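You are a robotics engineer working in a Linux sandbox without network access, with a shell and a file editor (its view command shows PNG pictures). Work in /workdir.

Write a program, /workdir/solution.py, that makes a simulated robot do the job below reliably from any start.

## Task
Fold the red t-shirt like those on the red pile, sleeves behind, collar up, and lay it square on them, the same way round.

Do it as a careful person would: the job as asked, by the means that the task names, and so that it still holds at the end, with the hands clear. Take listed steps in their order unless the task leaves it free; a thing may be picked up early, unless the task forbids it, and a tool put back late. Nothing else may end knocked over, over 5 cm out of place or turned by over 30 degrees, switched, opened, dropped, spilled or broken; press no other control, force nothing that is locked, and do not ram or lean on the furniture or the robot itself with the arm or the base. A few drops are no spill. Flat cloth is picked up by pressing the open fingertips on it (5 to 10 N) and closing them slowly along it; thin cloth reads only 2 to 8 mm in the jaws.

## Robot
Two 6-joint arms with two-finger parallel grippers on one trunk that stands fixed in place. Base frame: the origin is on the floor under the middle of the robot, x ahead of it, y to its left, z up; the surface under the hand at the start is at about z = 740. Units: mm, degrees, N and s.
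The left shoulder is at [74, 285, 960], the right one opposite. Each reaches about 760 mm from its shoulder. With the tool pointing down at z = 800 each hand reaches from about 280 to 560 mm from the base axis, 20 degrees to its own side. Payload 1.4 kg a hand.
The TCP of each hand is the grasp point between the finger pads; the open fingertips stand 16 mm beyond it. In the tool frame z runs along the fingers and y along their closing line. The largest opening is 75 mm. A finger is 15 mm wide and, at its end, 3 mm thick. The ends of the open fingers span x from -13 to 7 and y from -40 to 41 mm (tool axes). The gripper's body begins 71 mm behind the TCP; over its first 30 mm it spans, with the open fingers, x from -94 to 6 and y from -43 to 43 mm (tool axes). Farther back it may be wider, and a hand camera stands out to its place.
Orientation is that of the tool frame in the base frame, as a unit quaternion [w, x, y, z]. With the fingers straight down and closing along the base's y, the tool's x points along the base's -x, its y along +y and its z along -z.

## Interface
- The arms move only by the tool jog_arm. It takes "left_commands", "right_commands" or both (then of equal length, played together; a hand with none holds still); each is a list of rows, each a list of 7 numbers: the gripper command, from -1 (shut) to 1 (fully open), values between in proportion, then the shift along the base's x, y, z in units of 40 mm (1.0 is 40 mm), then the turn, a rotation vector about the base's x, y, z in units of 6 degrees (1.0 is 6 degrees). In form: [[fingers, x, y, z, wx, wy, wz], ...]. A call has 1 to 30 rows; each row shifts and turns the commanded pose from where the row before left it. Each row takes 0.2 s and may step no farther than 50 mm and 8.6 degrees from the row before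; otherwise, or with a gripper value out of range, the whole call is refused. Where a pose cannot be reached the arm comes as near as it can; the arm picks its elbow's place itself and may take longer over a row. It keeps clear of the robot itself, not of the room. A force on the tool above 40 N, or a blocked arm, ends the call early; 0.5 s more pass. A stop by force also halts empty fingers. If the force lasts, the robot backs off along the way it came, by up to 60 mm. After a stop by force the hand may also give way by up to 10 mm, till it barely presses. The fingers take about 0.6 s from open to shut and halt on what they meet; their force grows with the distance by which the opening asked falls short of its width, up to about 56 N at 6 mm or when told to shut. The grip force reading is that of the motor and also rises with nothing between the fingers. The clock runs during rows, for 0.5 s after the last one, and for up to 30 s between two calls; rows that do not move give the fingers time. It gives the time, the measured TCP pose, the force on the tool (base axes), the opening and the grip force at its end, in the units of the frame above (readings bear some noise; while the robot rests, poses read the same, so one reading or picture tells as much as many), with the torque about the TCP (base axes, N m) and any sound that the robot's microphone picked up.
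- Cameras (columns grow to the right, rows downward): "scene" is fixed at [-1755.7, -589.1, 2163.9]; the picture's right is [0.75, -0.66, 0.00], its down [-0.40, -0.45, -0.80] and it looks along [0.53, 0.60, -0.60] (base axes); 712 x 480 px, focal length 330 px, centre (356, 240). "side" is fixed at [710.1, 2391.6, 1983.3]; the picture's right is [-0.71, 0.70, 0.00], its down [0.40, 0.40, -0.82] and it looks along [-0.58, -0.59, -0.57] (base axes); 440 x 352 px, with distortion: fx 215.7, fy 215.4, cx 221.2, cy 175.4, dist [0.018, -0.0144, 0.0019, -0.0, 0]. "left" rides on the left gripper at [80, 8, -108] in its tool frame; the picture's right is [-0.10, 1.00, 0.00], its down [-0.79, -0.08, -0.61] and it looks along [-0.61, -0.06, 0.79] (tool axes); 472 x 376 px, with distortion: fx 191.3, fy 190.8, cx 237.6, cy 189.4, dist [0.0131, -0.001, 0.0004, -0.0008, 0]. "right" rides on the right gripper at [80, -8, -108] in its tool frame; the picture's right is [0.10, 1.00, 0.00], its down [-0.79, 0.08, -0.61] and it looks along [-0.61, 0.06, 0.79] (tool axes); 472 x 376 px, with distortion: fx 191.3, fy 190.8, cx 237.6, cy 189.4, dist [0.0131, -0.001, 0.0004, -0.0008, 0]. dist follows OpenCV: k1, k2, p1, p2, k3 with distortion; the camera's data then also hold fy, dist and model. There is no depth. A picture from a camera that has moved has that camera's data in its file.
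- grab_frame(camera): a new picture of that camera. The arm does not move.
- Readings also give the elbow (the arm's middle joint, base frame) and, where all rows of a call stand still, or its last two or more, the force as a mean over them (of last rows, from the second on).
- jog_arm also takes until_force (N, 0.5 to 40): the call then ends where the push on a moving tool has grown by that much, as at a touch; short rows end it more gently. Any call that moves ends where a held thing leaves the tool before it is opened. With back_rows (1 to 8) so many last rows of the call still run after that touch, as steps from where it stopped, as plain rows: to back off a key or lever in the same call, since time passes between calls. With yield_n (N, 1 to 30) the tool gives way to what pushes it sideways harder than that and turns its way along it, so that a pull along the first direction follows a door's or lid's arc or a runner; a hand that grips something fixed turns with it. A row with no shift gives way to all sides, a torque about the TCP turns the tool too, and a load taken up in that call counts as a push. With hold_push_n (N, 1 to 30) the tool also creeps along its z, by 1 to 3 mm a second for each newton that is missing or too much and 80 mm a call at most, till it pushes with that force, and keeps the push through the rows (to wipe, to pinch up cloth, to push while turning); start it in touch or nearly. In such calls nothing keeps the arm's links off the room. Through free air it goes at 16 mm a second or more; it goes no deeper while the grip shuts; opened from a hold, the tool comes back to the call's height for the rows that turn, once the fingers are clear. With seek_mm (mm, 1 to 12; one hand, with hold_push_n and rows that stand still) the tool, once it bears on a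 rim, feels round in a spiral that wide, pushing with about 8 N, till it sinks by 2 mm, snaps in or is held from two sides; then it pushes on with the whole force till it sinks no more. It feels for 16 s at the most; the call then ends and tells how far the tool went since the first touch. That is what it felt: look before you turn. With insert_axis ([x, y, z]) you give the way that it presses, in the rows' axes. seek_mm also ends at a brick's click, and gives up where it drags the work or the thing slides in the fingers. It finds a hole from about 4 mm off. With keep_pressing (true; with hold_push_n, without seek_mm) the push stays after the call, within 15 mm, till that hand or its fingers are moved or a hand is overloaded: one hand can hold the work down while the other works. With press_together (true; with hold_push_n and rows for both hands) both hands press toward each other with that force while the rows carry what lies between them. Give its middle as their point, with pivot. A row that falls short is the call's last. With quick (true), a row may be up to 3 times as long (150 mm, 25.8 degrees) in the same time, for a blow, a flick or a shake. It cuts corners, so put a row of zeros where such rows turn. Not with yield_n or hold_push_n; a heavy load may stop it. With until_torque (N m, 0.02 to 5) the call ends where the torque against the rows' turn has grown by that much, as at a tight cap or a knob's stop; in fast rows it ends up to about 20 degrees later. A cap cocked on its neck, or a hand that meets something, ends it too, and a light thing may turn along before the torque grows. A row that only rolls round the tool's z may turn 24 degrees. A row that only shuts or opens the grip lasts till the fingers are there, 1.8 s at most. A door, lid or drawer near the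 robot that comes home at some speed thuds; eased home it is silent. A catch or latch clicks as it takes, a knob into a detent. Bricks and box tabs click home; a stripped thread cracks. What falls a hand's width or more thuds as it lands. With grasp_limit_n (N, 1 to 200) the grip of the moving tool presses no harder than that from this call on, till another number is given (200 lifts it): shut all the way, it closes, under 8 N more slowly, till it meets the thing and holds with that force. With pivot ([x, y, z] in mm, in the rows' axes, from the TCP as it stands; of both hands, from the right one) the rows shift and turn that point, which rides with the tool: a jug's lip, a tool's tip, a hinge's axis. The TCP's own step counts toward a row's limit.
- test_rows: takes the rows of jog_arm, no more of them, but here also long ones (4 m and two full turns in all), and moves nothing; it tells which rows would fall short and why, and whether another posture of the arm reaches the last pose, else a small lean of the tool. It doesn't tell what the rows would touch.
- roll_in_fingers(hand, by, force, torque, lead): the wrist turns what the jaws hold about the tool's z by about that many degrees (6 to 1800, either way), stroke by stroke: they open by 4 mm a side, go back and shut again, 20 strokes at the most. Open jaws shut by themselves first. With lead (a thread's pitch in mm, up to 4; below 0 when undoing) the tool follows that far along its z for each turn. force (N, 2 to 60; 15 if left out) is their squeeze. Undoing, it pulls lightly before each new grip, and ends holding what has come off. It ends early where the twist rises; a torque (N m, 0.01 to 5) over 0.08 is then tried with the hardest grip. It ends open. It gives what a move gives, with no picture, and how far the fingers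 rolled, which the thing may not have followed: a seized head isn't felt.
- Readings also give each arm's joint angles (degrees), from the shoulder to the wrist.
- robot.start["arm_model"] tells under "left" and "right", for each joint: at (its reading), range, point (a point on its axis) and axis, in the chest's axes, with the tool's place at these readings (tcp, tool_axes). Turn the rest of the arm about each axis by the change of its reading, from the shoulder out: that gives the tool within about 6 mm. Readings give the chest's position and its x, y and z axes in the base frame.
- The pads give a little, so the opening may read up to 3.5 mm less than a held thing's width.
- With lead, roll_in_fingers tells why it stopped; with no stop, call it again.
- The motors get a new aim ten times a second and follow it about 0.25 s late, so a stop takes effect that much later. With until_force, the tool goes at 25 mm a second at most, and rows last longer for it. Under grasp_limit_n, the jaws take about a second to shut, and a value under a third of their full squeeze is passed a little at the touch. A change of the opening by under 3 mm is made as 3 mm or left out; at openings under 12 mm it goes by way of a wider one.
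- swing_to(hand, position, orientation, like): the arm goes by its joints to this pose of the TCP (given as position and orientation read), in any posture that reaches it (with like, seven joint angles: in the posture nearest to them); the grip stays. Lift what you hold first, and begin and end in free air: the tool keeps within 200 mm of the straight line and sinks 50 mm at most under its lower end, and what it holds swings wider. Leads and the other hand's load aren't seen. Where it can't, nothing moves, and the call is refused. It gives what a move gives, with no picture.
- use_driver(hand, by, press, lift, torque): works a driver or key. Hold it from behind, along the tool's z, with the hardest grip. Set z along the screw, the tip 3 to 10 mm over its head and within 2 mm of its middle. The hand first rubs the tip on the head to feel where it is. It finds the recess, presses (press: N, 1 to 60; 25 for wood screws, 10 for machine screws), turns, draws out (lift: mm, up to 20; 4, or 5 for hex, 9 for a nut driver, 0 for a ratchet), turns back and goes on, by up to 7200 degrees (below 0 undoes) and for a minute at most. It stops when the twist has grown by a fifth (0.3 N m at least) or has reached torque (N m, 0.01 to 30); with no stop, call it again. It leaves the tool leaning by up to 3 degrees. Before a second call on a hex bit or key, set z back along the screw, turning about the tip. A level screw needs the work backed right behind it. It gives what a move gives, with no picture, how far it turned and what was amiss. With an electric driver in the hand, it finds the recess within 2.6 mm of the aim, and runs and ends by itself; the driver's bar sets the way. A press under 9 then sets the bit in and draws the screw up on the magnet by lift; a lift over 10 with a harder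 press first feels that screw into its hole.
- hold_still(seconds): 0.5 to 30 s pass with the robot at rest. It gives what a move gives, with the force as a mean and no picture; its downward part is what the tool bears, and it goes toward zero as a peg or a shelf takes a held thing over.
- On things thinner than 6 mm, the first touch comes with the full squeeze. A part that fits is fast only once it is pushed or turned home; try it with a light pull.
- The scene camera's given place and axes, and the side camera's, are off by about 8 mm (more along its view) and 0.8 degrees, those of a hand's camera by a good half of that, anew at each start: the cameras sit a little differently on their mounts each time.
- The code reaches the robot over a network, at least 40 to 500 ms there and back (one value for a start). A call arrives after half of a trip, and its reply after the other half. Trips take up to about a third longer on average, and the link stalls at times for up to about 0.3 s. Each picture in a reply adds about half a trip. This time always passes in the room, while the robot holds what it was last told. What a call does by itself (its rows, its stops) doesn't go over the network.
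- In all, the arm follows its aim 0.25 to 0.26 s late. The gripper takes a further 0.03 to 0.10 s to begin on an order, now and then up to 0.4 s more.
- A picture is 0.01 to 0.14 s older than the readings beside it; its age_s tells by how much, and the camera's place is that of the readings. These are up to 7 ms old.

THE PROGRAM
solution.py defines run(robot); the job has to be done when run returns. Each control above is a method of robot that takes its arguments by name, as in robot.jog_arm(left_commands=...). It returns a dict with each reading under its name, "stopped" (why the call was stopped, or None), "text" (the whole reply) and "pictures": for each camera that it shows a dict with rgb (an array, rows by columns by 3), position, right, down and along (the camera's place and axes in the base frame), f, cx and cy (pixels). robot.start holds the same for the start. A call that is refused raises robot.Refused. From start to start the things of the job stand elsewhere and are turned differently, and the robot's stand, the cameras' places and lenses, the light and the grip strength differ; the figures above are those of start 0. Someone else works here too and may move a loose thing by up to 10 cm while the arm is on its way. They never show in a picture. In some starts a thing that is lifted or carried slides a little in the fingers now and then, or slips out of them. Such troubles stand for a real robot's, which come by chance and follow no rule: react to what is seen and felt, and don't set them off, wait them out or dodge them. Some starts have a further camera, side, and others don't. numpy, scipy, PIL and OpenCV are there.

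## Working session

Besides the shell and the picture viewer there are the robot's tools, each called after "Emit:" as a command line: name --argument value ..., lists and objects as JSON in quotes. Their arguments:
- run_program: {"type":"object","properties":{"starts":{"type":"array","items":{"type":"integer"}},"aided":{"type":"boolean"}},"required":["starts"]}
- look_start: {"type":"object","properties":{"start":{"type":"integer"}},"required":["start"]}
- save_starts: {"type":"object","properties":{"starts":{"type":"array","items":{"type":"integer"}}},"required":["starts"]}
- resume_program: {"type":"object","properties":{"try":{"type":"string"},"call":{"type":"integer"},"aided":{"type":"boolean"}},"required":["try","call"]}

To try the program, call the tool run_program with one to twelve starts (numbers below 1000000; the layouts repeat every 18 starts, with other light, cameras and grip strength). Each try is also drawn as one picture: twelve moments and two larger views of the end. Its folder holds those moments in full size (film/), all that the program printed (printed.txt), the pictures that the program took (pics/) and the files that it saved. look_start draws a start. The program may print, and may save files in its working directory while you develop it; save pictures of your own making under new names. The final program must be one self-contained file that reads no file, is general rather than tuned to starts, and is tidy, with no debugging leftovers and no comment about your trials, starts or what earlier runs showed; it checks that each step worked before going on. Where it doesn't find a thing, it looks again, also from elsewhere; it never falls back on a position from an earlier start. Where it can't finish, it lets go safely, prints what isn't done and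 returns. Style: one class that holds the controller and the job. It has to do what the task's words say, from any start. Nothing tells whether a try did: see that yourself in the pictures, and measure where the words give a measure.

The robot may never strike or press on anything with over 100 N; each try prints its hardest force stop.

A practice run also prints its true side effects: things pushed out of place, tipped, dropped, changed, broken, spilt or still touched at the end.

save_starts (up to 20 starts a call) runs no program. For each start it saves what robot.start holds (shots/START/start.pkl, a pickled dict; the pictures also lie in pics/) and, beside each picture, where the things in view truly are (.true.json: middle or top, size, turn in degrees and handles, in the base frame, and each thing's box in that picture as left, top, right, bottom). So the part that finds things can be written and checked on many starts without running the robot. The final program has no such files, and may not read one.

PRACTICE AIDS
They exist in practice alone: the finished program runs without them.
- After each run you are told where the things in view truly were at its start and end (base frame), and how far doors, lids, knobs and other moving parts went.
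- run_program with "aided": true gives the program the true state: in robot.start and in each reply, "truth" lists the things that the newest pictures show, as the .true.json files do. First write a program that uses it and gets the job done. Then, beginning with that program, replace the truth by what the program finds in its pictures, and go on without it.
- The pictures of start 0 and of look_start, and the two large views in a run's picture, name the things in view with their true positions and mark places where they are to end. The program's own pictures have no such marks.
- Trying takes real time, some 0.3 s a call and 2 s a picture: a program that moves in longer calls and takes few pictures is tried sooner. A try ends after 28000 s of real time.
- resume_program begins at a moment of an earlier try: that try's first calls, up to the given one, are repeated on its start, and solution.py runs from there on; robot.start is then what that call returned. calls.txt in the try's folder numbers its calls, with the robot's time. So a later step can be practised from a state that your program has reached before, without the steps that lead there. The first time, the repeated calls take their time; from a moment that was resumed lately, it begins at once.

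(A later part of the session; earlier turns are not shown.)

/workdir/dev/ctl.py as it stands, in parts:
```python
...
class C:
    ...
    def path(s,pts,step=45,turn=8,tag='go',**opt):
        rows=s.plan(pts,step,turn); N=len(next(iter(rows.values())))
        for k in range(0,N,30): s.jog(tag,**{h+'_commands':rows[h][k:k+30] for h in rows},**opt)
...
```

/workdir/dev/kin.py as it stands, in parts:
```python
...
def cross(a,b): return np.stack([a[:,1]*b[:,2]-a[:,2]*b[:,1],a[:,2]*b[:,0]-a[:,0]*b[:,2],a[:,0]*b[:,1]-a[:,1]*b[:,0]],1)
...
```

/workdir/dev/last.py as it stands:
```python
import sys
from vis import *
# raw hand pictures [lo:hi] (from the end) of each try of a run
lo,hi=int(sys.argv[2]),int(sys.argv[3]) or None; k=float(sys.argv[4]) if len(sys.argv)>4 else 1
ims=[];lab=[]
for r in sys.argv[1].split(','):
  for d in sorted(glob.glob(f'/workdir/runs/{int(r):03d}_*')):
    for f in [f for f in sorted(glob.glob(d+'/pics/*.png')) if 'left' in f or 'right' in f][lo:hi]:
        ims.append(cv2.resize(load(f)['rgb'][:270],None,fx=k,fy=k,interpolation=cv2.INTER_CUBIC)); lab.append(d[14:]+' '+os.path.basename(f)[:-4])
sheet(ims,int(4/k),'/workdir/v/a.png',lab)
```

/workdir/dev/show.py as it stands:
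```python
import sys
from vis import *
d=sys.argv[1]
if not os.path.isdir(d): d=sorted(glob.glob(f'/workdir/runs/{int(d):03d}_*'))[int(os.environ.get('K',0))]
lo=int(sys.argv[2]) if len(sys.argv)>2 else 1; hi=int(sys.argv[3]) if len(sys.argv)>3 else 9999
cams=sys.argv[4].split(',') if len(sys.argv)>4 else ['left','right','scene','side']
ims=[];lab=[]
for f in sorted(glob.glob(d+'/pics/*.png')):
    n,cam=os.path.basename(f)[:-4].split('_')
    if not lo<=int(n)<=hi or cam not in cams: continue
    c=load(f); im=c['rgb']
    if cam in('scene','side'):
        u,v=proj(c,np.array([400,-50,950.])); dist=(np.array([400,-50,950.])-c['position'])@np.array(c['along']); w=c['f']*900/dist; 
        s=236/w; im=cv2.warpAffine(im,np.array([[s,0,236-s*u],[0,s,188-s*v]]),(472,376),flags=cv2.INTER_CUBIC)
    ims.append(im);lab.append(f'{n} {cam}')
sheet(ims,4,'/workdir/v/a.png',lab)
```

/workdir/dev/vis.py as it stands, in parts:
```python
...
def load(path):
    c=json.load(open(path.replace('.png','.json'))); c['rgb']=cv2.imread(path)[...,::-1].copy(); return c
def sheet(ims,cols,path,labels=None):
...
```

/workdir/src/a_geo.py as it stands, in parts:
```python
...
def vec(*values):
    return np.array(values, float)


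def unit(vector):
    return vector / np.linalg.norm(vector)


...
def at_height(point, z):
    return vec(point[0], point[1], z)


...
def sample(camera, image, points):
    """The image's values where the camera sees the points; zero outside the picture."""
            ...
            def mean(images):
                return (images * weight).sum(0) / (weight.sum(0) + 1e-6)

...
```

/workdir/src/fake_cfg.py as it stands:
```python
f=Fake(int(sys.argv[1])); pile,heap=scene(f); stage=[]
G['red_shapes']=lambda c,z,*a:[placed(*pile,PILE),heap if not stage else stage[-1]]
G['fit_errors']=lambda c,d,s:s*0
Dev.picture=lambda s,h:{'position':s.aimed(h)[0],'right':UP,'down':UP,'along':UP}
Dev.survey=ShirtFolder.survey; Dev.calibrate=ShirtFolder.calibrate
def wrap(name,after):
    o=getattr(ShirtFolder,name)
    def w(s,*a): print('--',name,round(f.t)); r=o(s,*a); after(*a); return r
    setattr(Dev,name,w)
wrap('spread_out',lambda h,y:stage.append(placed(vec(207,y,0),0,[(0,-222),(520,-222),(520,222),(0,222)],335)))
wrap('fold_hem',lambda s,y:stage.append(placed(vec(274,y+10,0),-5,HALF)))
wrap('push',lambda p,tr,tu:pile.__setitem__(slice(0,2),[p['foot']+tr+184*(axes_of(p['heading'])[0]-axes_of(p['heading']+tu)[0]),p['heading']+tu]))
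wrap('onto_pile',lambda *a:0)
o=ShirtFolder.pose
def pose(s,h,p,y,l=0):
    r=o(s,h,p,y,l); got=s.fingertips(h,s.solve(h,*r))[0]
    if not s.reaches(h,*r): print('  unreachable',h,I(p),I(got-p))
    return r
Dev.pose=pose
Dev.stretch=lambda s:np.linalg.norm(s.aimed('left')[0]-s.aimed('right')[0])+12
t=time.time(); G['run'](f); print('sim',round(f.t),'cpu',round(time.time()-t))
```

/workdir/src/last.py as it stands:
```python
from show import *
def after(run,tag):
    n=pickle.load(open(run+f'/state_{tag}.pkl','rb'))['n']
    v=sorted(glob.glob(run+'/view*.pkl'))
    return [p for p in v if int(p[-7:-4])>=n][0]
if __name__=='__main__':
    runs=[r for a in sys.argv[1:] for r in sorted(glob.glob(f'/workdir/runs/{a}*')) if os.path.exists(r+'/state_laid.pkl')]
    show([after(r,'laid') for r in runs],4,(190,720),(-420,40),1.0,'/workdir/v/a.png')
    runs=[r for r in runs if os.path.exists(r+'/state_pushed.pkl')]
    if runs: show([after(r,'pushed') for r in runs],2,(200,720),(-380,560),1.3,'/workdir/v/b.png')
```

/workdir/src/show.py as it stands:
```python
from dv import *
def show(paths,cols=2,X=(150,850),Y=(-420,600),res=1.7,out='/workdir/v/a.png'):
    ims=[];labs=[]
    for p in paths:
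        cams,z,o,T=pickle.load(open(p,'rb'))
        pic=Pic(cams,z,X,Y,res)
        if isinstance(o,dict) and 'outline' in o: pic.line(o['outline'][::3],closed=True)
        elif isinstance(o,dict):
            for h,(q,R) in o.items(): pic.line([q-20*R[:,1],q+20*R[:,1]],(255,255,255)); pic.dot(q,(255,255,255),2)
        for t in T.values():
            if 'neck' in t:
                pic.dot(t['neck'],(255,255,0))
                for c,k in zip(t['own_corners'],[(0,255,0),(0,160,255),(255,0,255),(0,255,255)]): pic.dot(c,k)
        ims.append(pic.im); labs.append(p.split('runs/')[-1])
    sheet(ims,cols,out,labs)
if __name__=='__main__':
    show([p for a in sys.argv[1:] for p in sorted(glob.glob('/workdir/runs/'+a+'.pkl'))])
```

View /workdir/v/a.png

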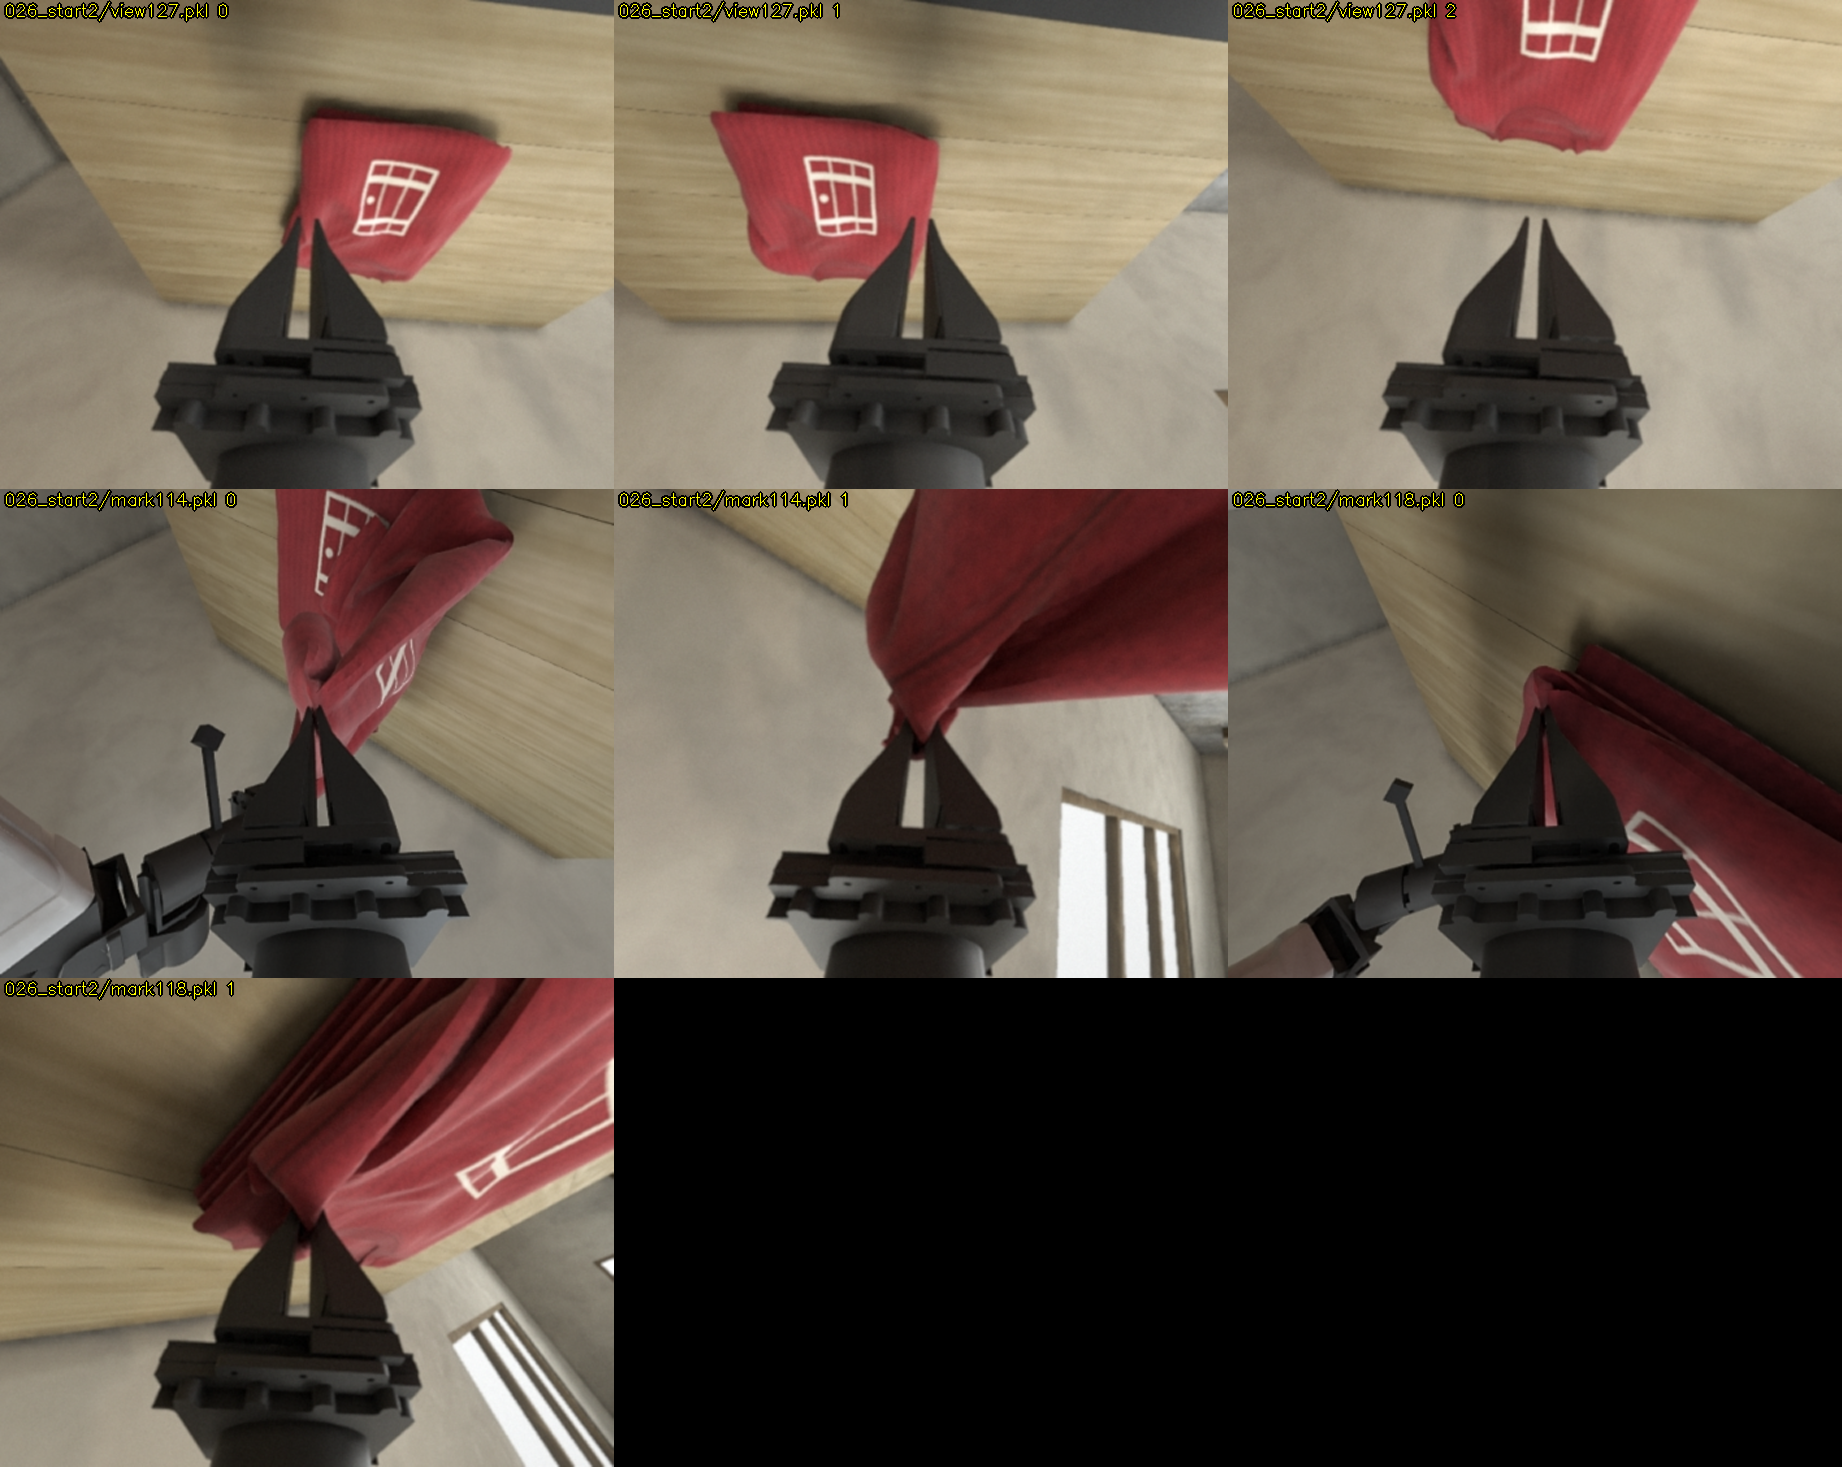

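View /workdir/runs/026_start2/film.png

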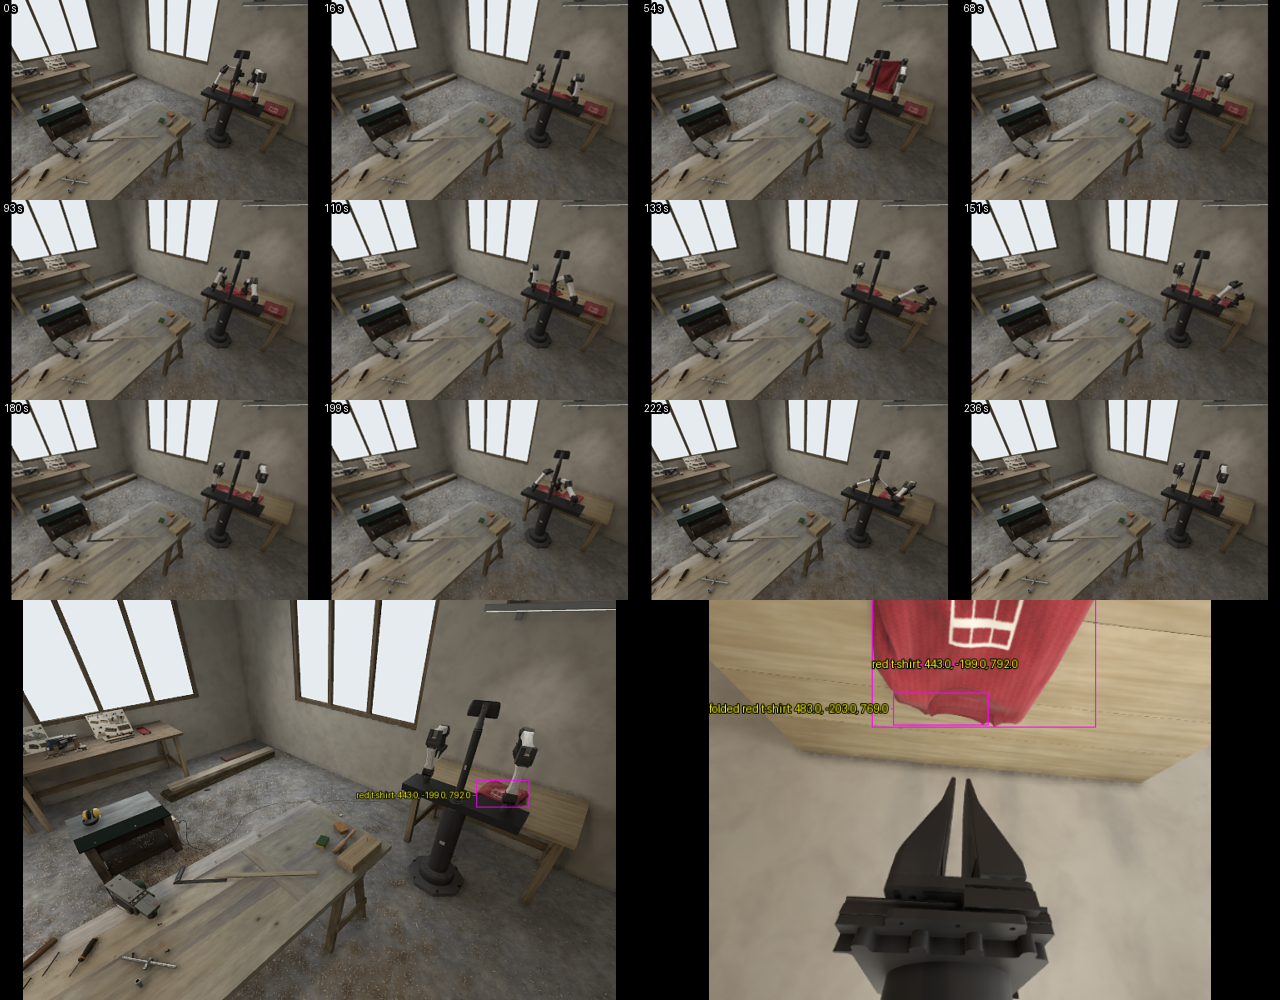

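```bash
cd /workdir/src; cat > zoom.py <<'E'
from dv import *
ims=[];labs=[]
def persp(c,centre,size=420,f=None,fov=430):
    # virtual camera at the same place, looking at the centre, base x pointing up
    z=unit(centre-c['position']); d=np.linalg.norm(centre-c['position']); r=unit(np.cross(z,vec(1,0,0.5))); dn=np.cross(z,r)
    g=(np.arange(size)/size-.5)*fov
    P=centre+g[None,:,None]*r+g[:,None,None]*dn
    im=np.clip(sample(c,cv2.cvtColor(c['rgb'],cv2.COLOR_RGB2RGBA).astype('f4'),P)[...,:3],0,255)
    b=cv2.GaussianBlur(im,(0,0),12); return np.clip(im+1.0*(im-b),0,255).astype('u1')
if __name__=='__main__':
  for a in sys.argv[2:]:
    for p in sorted(glob.glob('/workdir/runs/'+a+'.pkl')):
        cams,z,o,T=pickle.load(open(p,'rb'))
        ce=at_height(o['area'].mean(0),z) if o and 'area' in o else vec(450,-200,790)
        for i,c in enumerate(cams): ims.append(persp(c,ce,560,fov=520)); labs.append(p.split('runs/')[-1]+f' {i}')
  sheet(ims,int(sys.argv[1]),'/workdir/v/a.png',labs)
E
python3 zoom.py 3 '025*/view116' '026*/view127'
```

```text
(no output)
```

View /workdir/v/a.png

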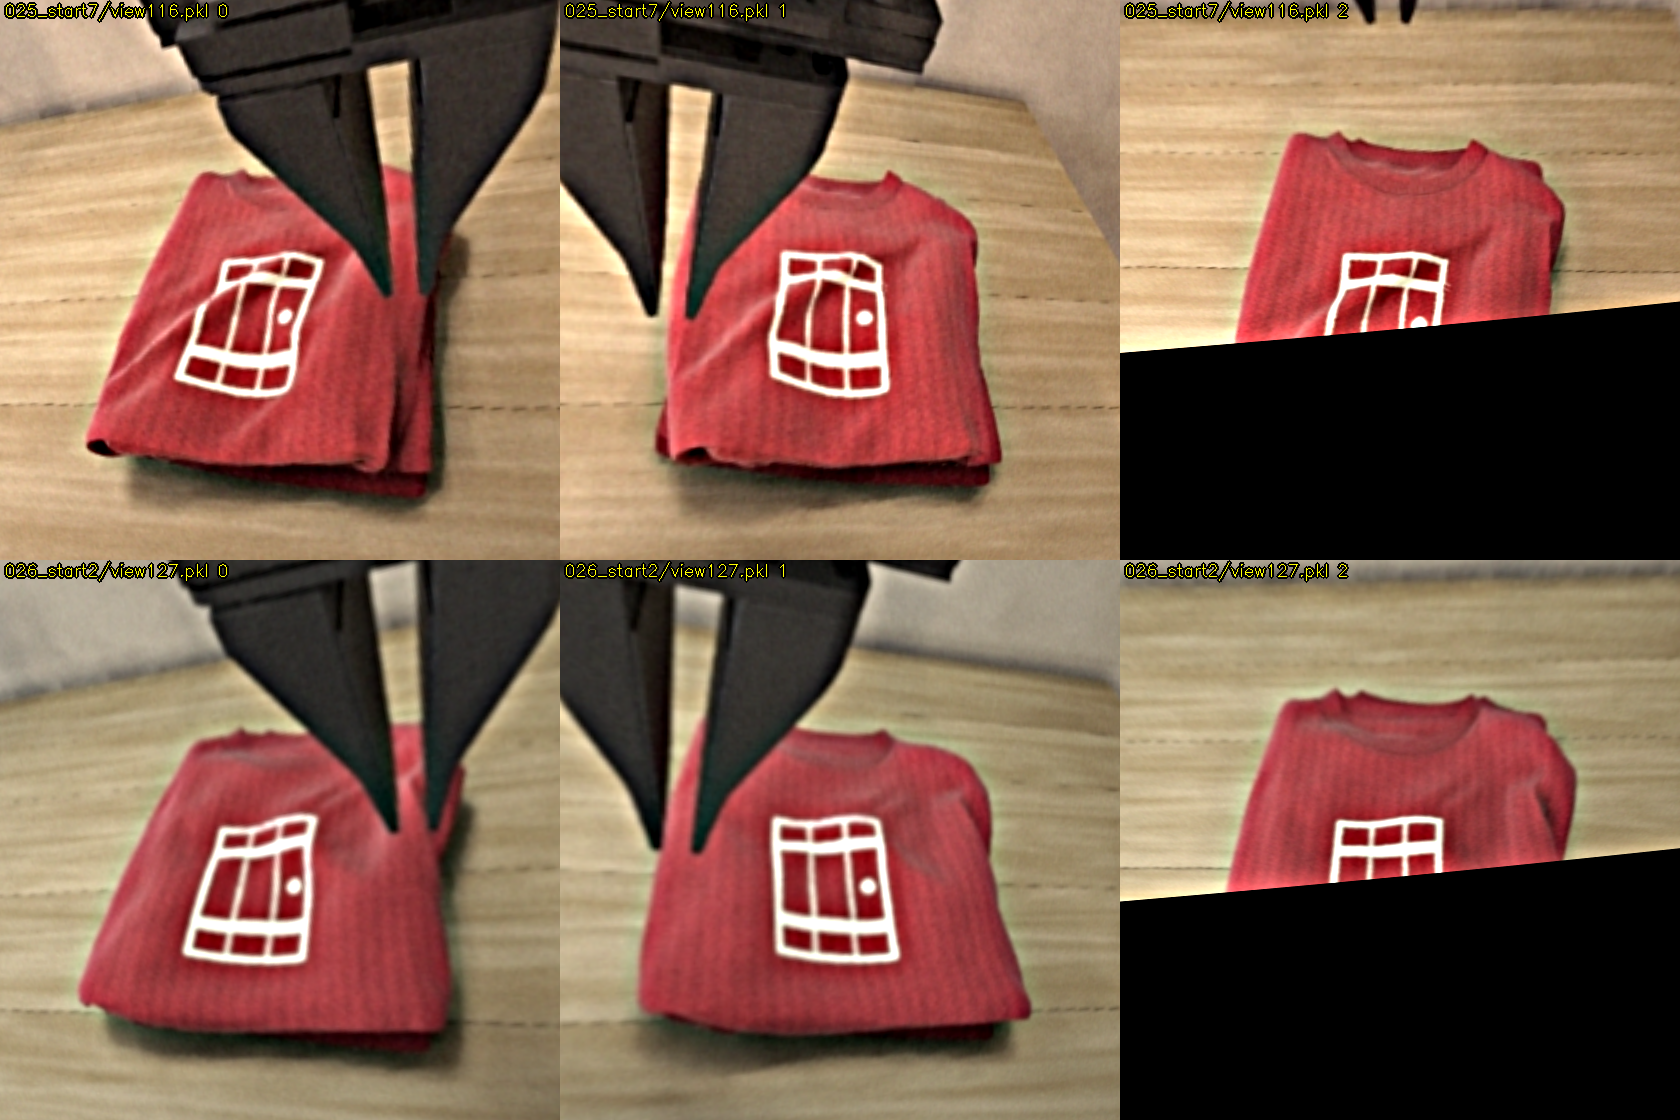

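```bash
cd /workdir/src; cat ../runs/024_start2/log.txt | cut -c1-220; grep -h -A1 "view0[345]" ../runs/024_start[579]/log.txt | cut -c1-200; cat fake.py
```

```text
   cal [-0.1 -0.2  0.   1.6  1.3  1.6  2.9 -3.  -2.3] [-0.   0.   0.2  0.6 -0.7  2.4  2.1  1.4 -1.5]
   HOME {'heading': -1.2, 'foot': array([ 192.9, -528.4,    0. ]), 'width': 272.5, 'length': 328.2}
   pinch at [496 331 740][-4 0] [529 11 742][16 18]
#22 100s t39.1  l[499 330 743] e[3 0 17] w3.0 r[537 15 745] e[8 5 18] w3.0
   inward 11
#23 169s t44.9  l[399 281 1372] e[-1 -3 -7] w3.0 r[403 -101 1428] e[3 4 -12] w3.0
#24 177s t45.8  l[398 285 1373] e[-1 -5 -7] w3.0 r[404 -107 1428] e[5 4 -12] w3.0
#25 184s t46.7  l[398 291 1373] e[-2 -5 -6] w3.0 r[405 -114 1427] e[5 4 -12] w3.0
#26 191s t47.5  l[399 297 1373] e[-2 -5 -7] w3.0 r[404 -119 1429] e[5 4 -11] w3.0
#27 197s t48.4  l[398 303 1375] e[-2 -5 -5] w3.0 r[405 -125 1428] e[5 4 -12] w3.0
#28 205s t49.2  l[397 308 1375] e[-2 -6 -5] w3.0 r[403 -129 1427] e[3 6 -13] w3.0
== hang
   truth [382 86 770] [418 308 1368] [413 -132 1437] [357 -150 864] [424 293 888]
#30 241s t53.8  l[699 304 1230] e[-1 -4 0] w3.0 r[699 -121 1285] e[-1 7 -5] w3.0
#31 312s t61.9  l[303 306 781] e[18 -2 26] w3.0 r[247 -120 785] e[22 8 30] w3.0
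#32 325s t63.1  l[289 307 757] e[4 -1 2] w3.0 r[232 -120 759] e[8 8 4] w3.0
== saved spread 33
   view040 [548 71 742][327 300 746] [251 -140 754] [645 -179 741] [710 281 746] open 0.57 top 785.0 ('[370 -538 769]', -1.0) ('[375 -537 749]', -4.0)
   weft 5.5 warp 2.5
   T1 [480.6  69.7 740. ] -196.2 212.8 {'heading': 0.2, 'foot': array([238. ,  74.1,   0. ]), 'width': 417.5, 'length': 480.3}
   pinch at [465 267 740][90 0] [485 -112 740][90 0]
#44 486s t93.2  l[471 264 742] e[5 -2 17] w2.4 r[492 -111 743] e[7 1 18] w4.9
#45 517s t96.6  l[537 394 1148] e[-3 -3 -2] w2.4 r[537 3 1141] e[-3 1 -9] w4.3
#46 522s t97.5  l[537 401 1146] e[-3 -2 -3] w2.4 r[537 0 1140] e[-3 4 -10] w4.3
#47 528s t98.3  l[538 406 1147] e[-2 -3 -3] w2.4 r[537 -7 1140] e[-2 2 -10] w4.3
#48 535s t99.4  l[537 412 1144] e[-3 -3 -6] w2.4 r[538 -13 1138] e[-2 3 -11] w4.3
#49 541s t100.3  l[537 416 1149] e[-3 -5 -1] w2.4 r[537 -17 1140] e[-2 5 -10] w4.3
#50 548s t101.4  l[537 419 1145] e[-3 -8 -5] w2.4 r[536 -21 1140] e[-3 6 -10] w4.3
== T1 hang
   truth [546 177 811] [518 422 843] [508 14 838] [529 -40 909] [585 451 911]
#52 616s t110.2  l[340 452 796] e[41 -8 44] w2.2 r[303 22 795] e[43 2 44] w3.0
#53 629s t111.5  l[305 457 756] e[5 -2 4] w2.2 r[268 30 760] e[7 9 7] w3.0
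== saved T1 54
   view061 [618 186 742][601 444 742] [529 49 742] [478 -13 741] [550 492 759] open 0.49 top 772.0 ('[370 -538 769]', -1.0) ('[375 -537 749]', -4.0)
   PILE {'heading': -2.6, 'foot': array([ 177.6, -528.2,    0. ]), 'width': 270.1, 'length': 351.4}
   lean 0 5 64.0
   push [ 361.4 -536.5    0. ] [ 46.8 112.    0. ] -1.1 -52.4
#62 673s t132.7  r[342 -588 743] e[-5 -27 2] w64.0
#63 675s t133.7  r[347 -574 743] e[0 -13 1] w64.0
== pushed
   view071 [618 186 742][601 444 742] [529 49 742] [478 -13 741] [550 492 759] open 0.49 top 772.0 ('[408 -428 769]', -2.0) ('[409 -433 749]', -4.0)
   PILE {'heading': -2.3, 'foot': array([ 211.5, -420.4,    0. ]), 'width': 267.6, 'length': 352.6}
   lean 0 5 64.0
   push [ 395.4 -426.4    0. ] [ 49.1 113.2   0. ] -1.9 -56.1
#72 696s t151.3  r[377 -461 740] e[-1 -13 -1] w63.7
#73 697s t152.0  r[377 -461 740] e[-2 -13 -1] w63.7
== pushed
   view081 [618 186 742][601 444 742] [529 49 742] [478 -13 741] [550 492 759] open 0.49 top 772.0 ('[444 -320 769]', -3.0) ('[446 -325 749]', -5.0)
   PILE {'heading': -3.5, 'foot': array([ 249.7, -306. ,    0. ]), 'width': 265.9, 'length': 346.8}
   lean 0 5 64.0
   push [ 433.5 -315.3    0. ] [ 49.1 115.5   0. ] -2.5 -51.8
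#82 719s t169.1  r[408 -357 739] e[-8 -25 -1] w64.3
#83 727s t170.1  r[413 -341 740] e[-3 -8 -1] w64.3
== pushed
   view091 [618 186 742][601 444 742] [529 49 742] [475 -11 741] [550 492 759] open 0.48 top 772.0 ('[483 -203 769]', -5.0) ('[484 -210 749]', -6.0)
   PILE {'heading': -3.9, 'foot': array([ 293.1, -160.9,    0. ]), 'width': 314.7, 'length': 340.8}
   view098 [618 186 742][601 444 742] [529 49 742] [475 -11 741] [550 492 759] open 0.48 top 772.0 ('[483 -203 769]', -5.0) ('[484 -210 749]', -6.0)
== saved pushed 98
   BOX {'heading': -3.7, 'foot': array([273.8, 236.5,   0. ]), 'width': 501.8, 'length': 347.5} [[623.7 263.5]
 [607.1 117.9]] weft -5.0 warp -6.5
   side [280.1  85.1   0. ] [525.   59.4   0. ] 343.8 -6.0
   pinch at [277 89 740][15 0] [521 56 743][40 21]
#102 1028s t212.5  l[282 82 743] e[6 -7 19] w5.1 r[522 64 747] e[0 8 20] w7.8
#103 1098s t217.6  l[335 19 1312] e[10 1 -10] w4.6 r[544 -52 1311] e[-7 11 -10] w7.6
#104 1109s t218.6  l[332 19 1311] e[13 -1 -11] w4.6 r[546 -53 1316] e[-10 13 -6] w7.6
== side hang
   truth [610 -49 1232] [608 -54 970] [553 -52 1306] [505 -45 1136] [535 -1 863]
#109 1228s t228.5  l[318 -46 1067] e[1 -11 9] w4.3 r[537 -69 1068] e[-5 -19 11] w7.3
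#110 1246s t229.9  l[317 -37 1054] e[0 -2 -3] w4.3 r[537 -57 1054] e[-4 -6 -3] w7.3
== reverse
   truth [623 -41 950] [583 -160 781] [541 -64 1043] [492 -110 889] [493 -212 781]
#115 1328s t235.8  l[300 -309 799] e[2 0 4] w4.3 r[524 -325 801] e[2 0 5] w7.3
== down
   truth [622 -213 781] [582 -158 781] [520 -332 796] [497 -265 780] [493 -212 780]
== saved laid 119
   view126 [622 -213 781][582 -158 781] [515 -334 794] [497 -265 780] [493 -212 780] open 0.31 top 826.0 ('[483 -203 769]', -5.0) ('[484 -210 749]', -6.0)
   lean 12 5 38.2
   push [ 475.1 -195.7    0. ] [ -46.9 -113.    -0. ] 0.4 46.8
#127 1460s t260.8  r[492 -154 749] e[9 18 4] w38.3
== pushed
   view135 [591 -316 781][550 -262 781] [484 -447 792] [466 -373 780] [460 -315 780] open 0.31 top 822.0 ('[452 -303 769]', -5.0) ('[453 -309 749]', -6.0)
   PILE {'heading': -3.2, 'foot': array([ 256.1, -300.2,    0. ]), 'width': 319.0, 'length': 334.3}
   lean 0 5 64.0
   push [ 439.9 -310.4    0. ] [ -49.1 -112.5   -0. ] 0.3 51.8
#136 1534s t278.3  r[458 -273 742] e[9 13 1] w63.7
#137 1540s t279.0  r[457 -274 742] e[8 13 1] w63.7
== pushed
   view145 [560 -430 781][517 -377 781] [457 -565 792] [437 -491 780] [429 -434 780] open 0.32 top 822.0 ('[420 -421 769]', -3.0) ('[422 -426 749]', -5.0)
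   PILE {'heading': -0.7, 'foot': array([ 223.5, -427.3,    0. ]), 'width': 316.5, 'length': 337.6}
   lean 0 5 64.0
   push [ 407.4 -429.7    0. ] [ -55.1 -106.7   -0. ] -1.8 71.9
#146 1593s t296.0  r[437 -389 741] e[7 11 1] w63.7
#147 1600s t296.8  r[437 -389 741] e[7 11 1] w63.7
== pushed
   view155 [522 -547 781][480 -492 781] [416 -680 791] [398 -606 780] [391 -547 780] open 0.31 top 822.0 ('[382 -534 769]', -4.0) ('[384 -540 749]', -6.0)
   PILE {'heading': -2.0, 'foot': array([ 182.7, -537.2,    0. ]), 'width': 314.7, 'length': 344.7}
   view042 [524 61 742][286 319 742] [229 -140 759] [626 -146 742] [662 323 742] open 0.59 top 790.0 ('[413 -582 769]', 8.0) ('[416 -570 749]', 6.0)
   weft 5.5 warp 0.5
--
   view041 [560 86 741][284 310 742] [295 -149 743] [654 -184 751] [701 286 748] open 0.57 top 789.0 ('[477 -374 769]', 5.0) ('[480 -365 749]', 3.0)
   weft 8.5 warp 1.0
--
   view040 [541 64 742][296 301 746] [245 -143 749] [675 -174 741] [694 297 743] open 0.6 top 795.0 ('[561 -520 769]', -1.0) ('[567 -519 749]', -4.0)
   weft 7.5 warp 0.0
# offline dry run: follows the rows exactly, fakes the shapes and reports clearances
import sys,pickle,json,glob,os
os.environ['S']=sys.argv[1]
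G={}; exec(open('/workdir/solution.py').read(),G); globals().update({k:v for k,v in G.items() if k not in('__name__','print')})
A=np.array
def segd(p,q,r,s):
    t=np.linspace(0,1,9)[:,None]; a=p+(q-p)*t; b=r+(s-r)*t
    return np.linalg.norm(a[:,None]-b[None],axis=2).min()
def caps(arm,q):
    p,R,P,Ax=forward(arm,q)
    return [(P[0],P[1],45),(P[1],P[2],42),(P[2],P[3],42),(P[3],p+R@A([-44,0,-150]),45),(p+R@A([-44,0,-150]),p+R@A([-44,0,-85]),50),(p+R@A([-30,0,-70]),p,22),(p+R@A([0,0,-130]),p+R@A([80,0,-115]),28)]
def clear(arms,q):
    c={h:caps(arms[h],q[h]) for h in HANDS}
    aa,i,j=min((segd(a,b,u,v)-r-t+(18 if 6 in (i,j) else 0),i,j) for i,(a,b,r) in enumerate(c['left']) for j,(u,v,t) in enumerate(c['right']))
    N='base upper fore wrist body finger cam'.split()
    if aa<38: print('     tight',round(aa),N[i],N[j],*[I(forward(arms[h],q[h])[0])+I([np.degrees(np.arccos(-forward(arms[h],q[h])[1][2,2]))]) for h in HANDS])
    bd=1e9;tb=1e9
    for h in HANDS:
        for a,b,r in c[h][2:]:
            P=a+(b-a)*np.linspace(0,1,5)[:,None]
            bd=min(bd,np.linalg.norm(P-np.clip(P,[-100,-420,830],[110,420,900]),axis=1).min()-r)
        for a,b,r in (c[h][4],c[h][6]): tb=min(tb,min(a[2],b[2])-r-740)
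    return aa,bd,tb
class Fake:
    def __init__(s,n):
        s.start=pickle.load(open(f'/workdir/shots/{n}/start.pkl','rb')); s.L=dict(s.start); s.t=0
        s.arms={h:read_arm(s.start,h) for h in HANDS}; s.q={h:s.arms[h]['at'] for h in HANDS}; s.T={}
        for f in glob.glob(f'/workdir/shots/{n}/pics/*.true.json')+glob.glob(f'/workdir/shots/{n%18+18}/pics/*.true.json'):
            for t in json.load(open(f))['things']: s.T[(t['name'][0],t['centre'][2]>760 and 'neck' not in t)]=t
    def jog_arm(s,**kw):
        L=s.L=dict(s.L); worst=A([1e9]*3); n=len(kw.get('left_commands',kw.get('right_commands'))); assert n<=30; dq=0
        for i in range(n):
            for h in HANDS:
                if h+'_commands' not in kw: continue
                r=A(kw[h+'_commands'][i]); assert np.linalg.norm(r[1:4])*40<=50 and np.linalg.norm(r[4:])*6<=8.6 and abs(r[0])<=1,r
                p=A(L[h+'_position'])+40*r[1:4]; R=rotation(np.radians(6*r[4:]))@Rotation.from_quat(np.roll(L[h+'_orientation'],-1)).as_matrix()
                L[h+'_position']=list(p); L[h+'_orientation']=list(np.roll(Rotation.from_matrix(R).as_quat(),1)); L[h+'_gripper_width']=max(2,round((r[0]+1)*37.5,1))
                q=inverse(s.arms[h],p,R,s.q[h]); dq=max(dq,np.abs(q-s.q[h]).max()); s.q[h]=q; L[h+'_joint angles']=list(np.insert(np.degrees(q),2,0))
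            worst=np.minimum(worst,clear(s.arms,s.q))
        s.t+=n*.2+.5; L['time']=round(s.t,1); L['text']=''
        if n>1 and (os.environ.get('V') or worst[0]<45 or worst[1]<25 or dq>.3): print(f'[{n}: arm {worst[0]:.0f} body {worst[1]:.0f} table {worst[2]:.0f} dq {np.degrees(dq):.0f}]',*[I(L[h+'_position']) for h in HANDS])
        return L
def poly(P,prt=None):
    P=A(P,float); o=evenly(np.vstack([np.linspace(a,b,int(np.linalg.norm(a-b)/2)+1,endpoint=False) for a,b in zip(P,np.roll(P,-1,0))]))
    m=np.zeros(GRID.shape[:2],'u1'); cv2.fillPoly(m,[((P-GRID[0,0,:2])/CELL)[:,::-1].astype('i4')],1)
    return {'outline':o,'area':GRID[m>0][:,:2],'print':A([prt])+A([(a,b) for a in (-50,0,50) for b in range(-50,50)]+[(a,b) for a in range(-50,50) for b in (-50,50)]) if prt is not None else np.zeros((0,2))}
def placed(foot,h,P,prt=113): u,v=axes_of(h); return poly([(foot+a*u+b*v)[:2] for a,b in P],(foot+prt*u)[:2])
PILE=[(0,-136),(318,-136),(328,-82),(342,-69),(328,-40),(328,40),(342,69),(328,82),(318,136),(0,136)]
HALF=[(0,-222),(290,-222),(335,-82),(350,-69),(335,-40),(335,40),(350,69),(335,82),(290,222),(0,222)]
def scene(f):
    t=f.T.get(('f',True),{'centre':[370,-538,769],'yaw':-91}); h=t['yaw']+90; k=A(f.T[('r',False)]['own_corners'])[:,:2]
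    s=unit(k[1]-k[0]); n=A([s[1],-s[0]]); R=lambda a,b:k[0]+a*s+b*n
    return [at_height(t['centre'],0)-182*axes_of(h)[0],h],poly([R(0,0),R(180,25),R(370,0),R(380,70),R(500,60),R(540,330),R(470,330),R(-15,60)])
if __name__=='__main__':
    exec(open('fake_cfg.py').read())
```

```bash
cd /workdir/src; ls ../runs/024_start2/*.pkl; python3 - <<'E'
from show import *
from last import after
show([after(r,'spread') for r in sorted(glob.glob('/workdir/runs/024*'))][:2]+[after(r,'pushed') for r in sorted(glob.glob('/workdir/runs/024*')) if os.path.exists(r+'/state_pushed.pkl')][:2],2,(200,950),(-380,620),1.3,'/workdir/v/b.png')
E
```

```text
../runs/024_start2/hover021.pkl
../runs/024_start2/hover043.pkl
../runs/024_start2/hover101.pkl
../runs/024_start2/mark108.pkl
../runs/024_start2/mark114.pkl
../runs/024_start2/mark118.pkl
../runs/024_start2/state_T1.pkl
../runs/024_start2/state_laid.pkl
../runs/024_start2/state_pushed.pkl
../runs/024_start2/state_spread.pkl
../runs/024_start2/view000.pkl
../runs/024_start2/view040.pkl
../runs/024_start2/view061.pkl
../runs/024_start2/view071.pkl
../runs/024_start2/view081.pkl
../runs/024_start2/view091.pkl
../runs/024_start2/view098.pkl
../runs/024_start2/view126.pkl
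../runs/024_start2/view135.pkl
../runs/024_start2/view145.pkl
../runs/024_start2/view155.pkl
```

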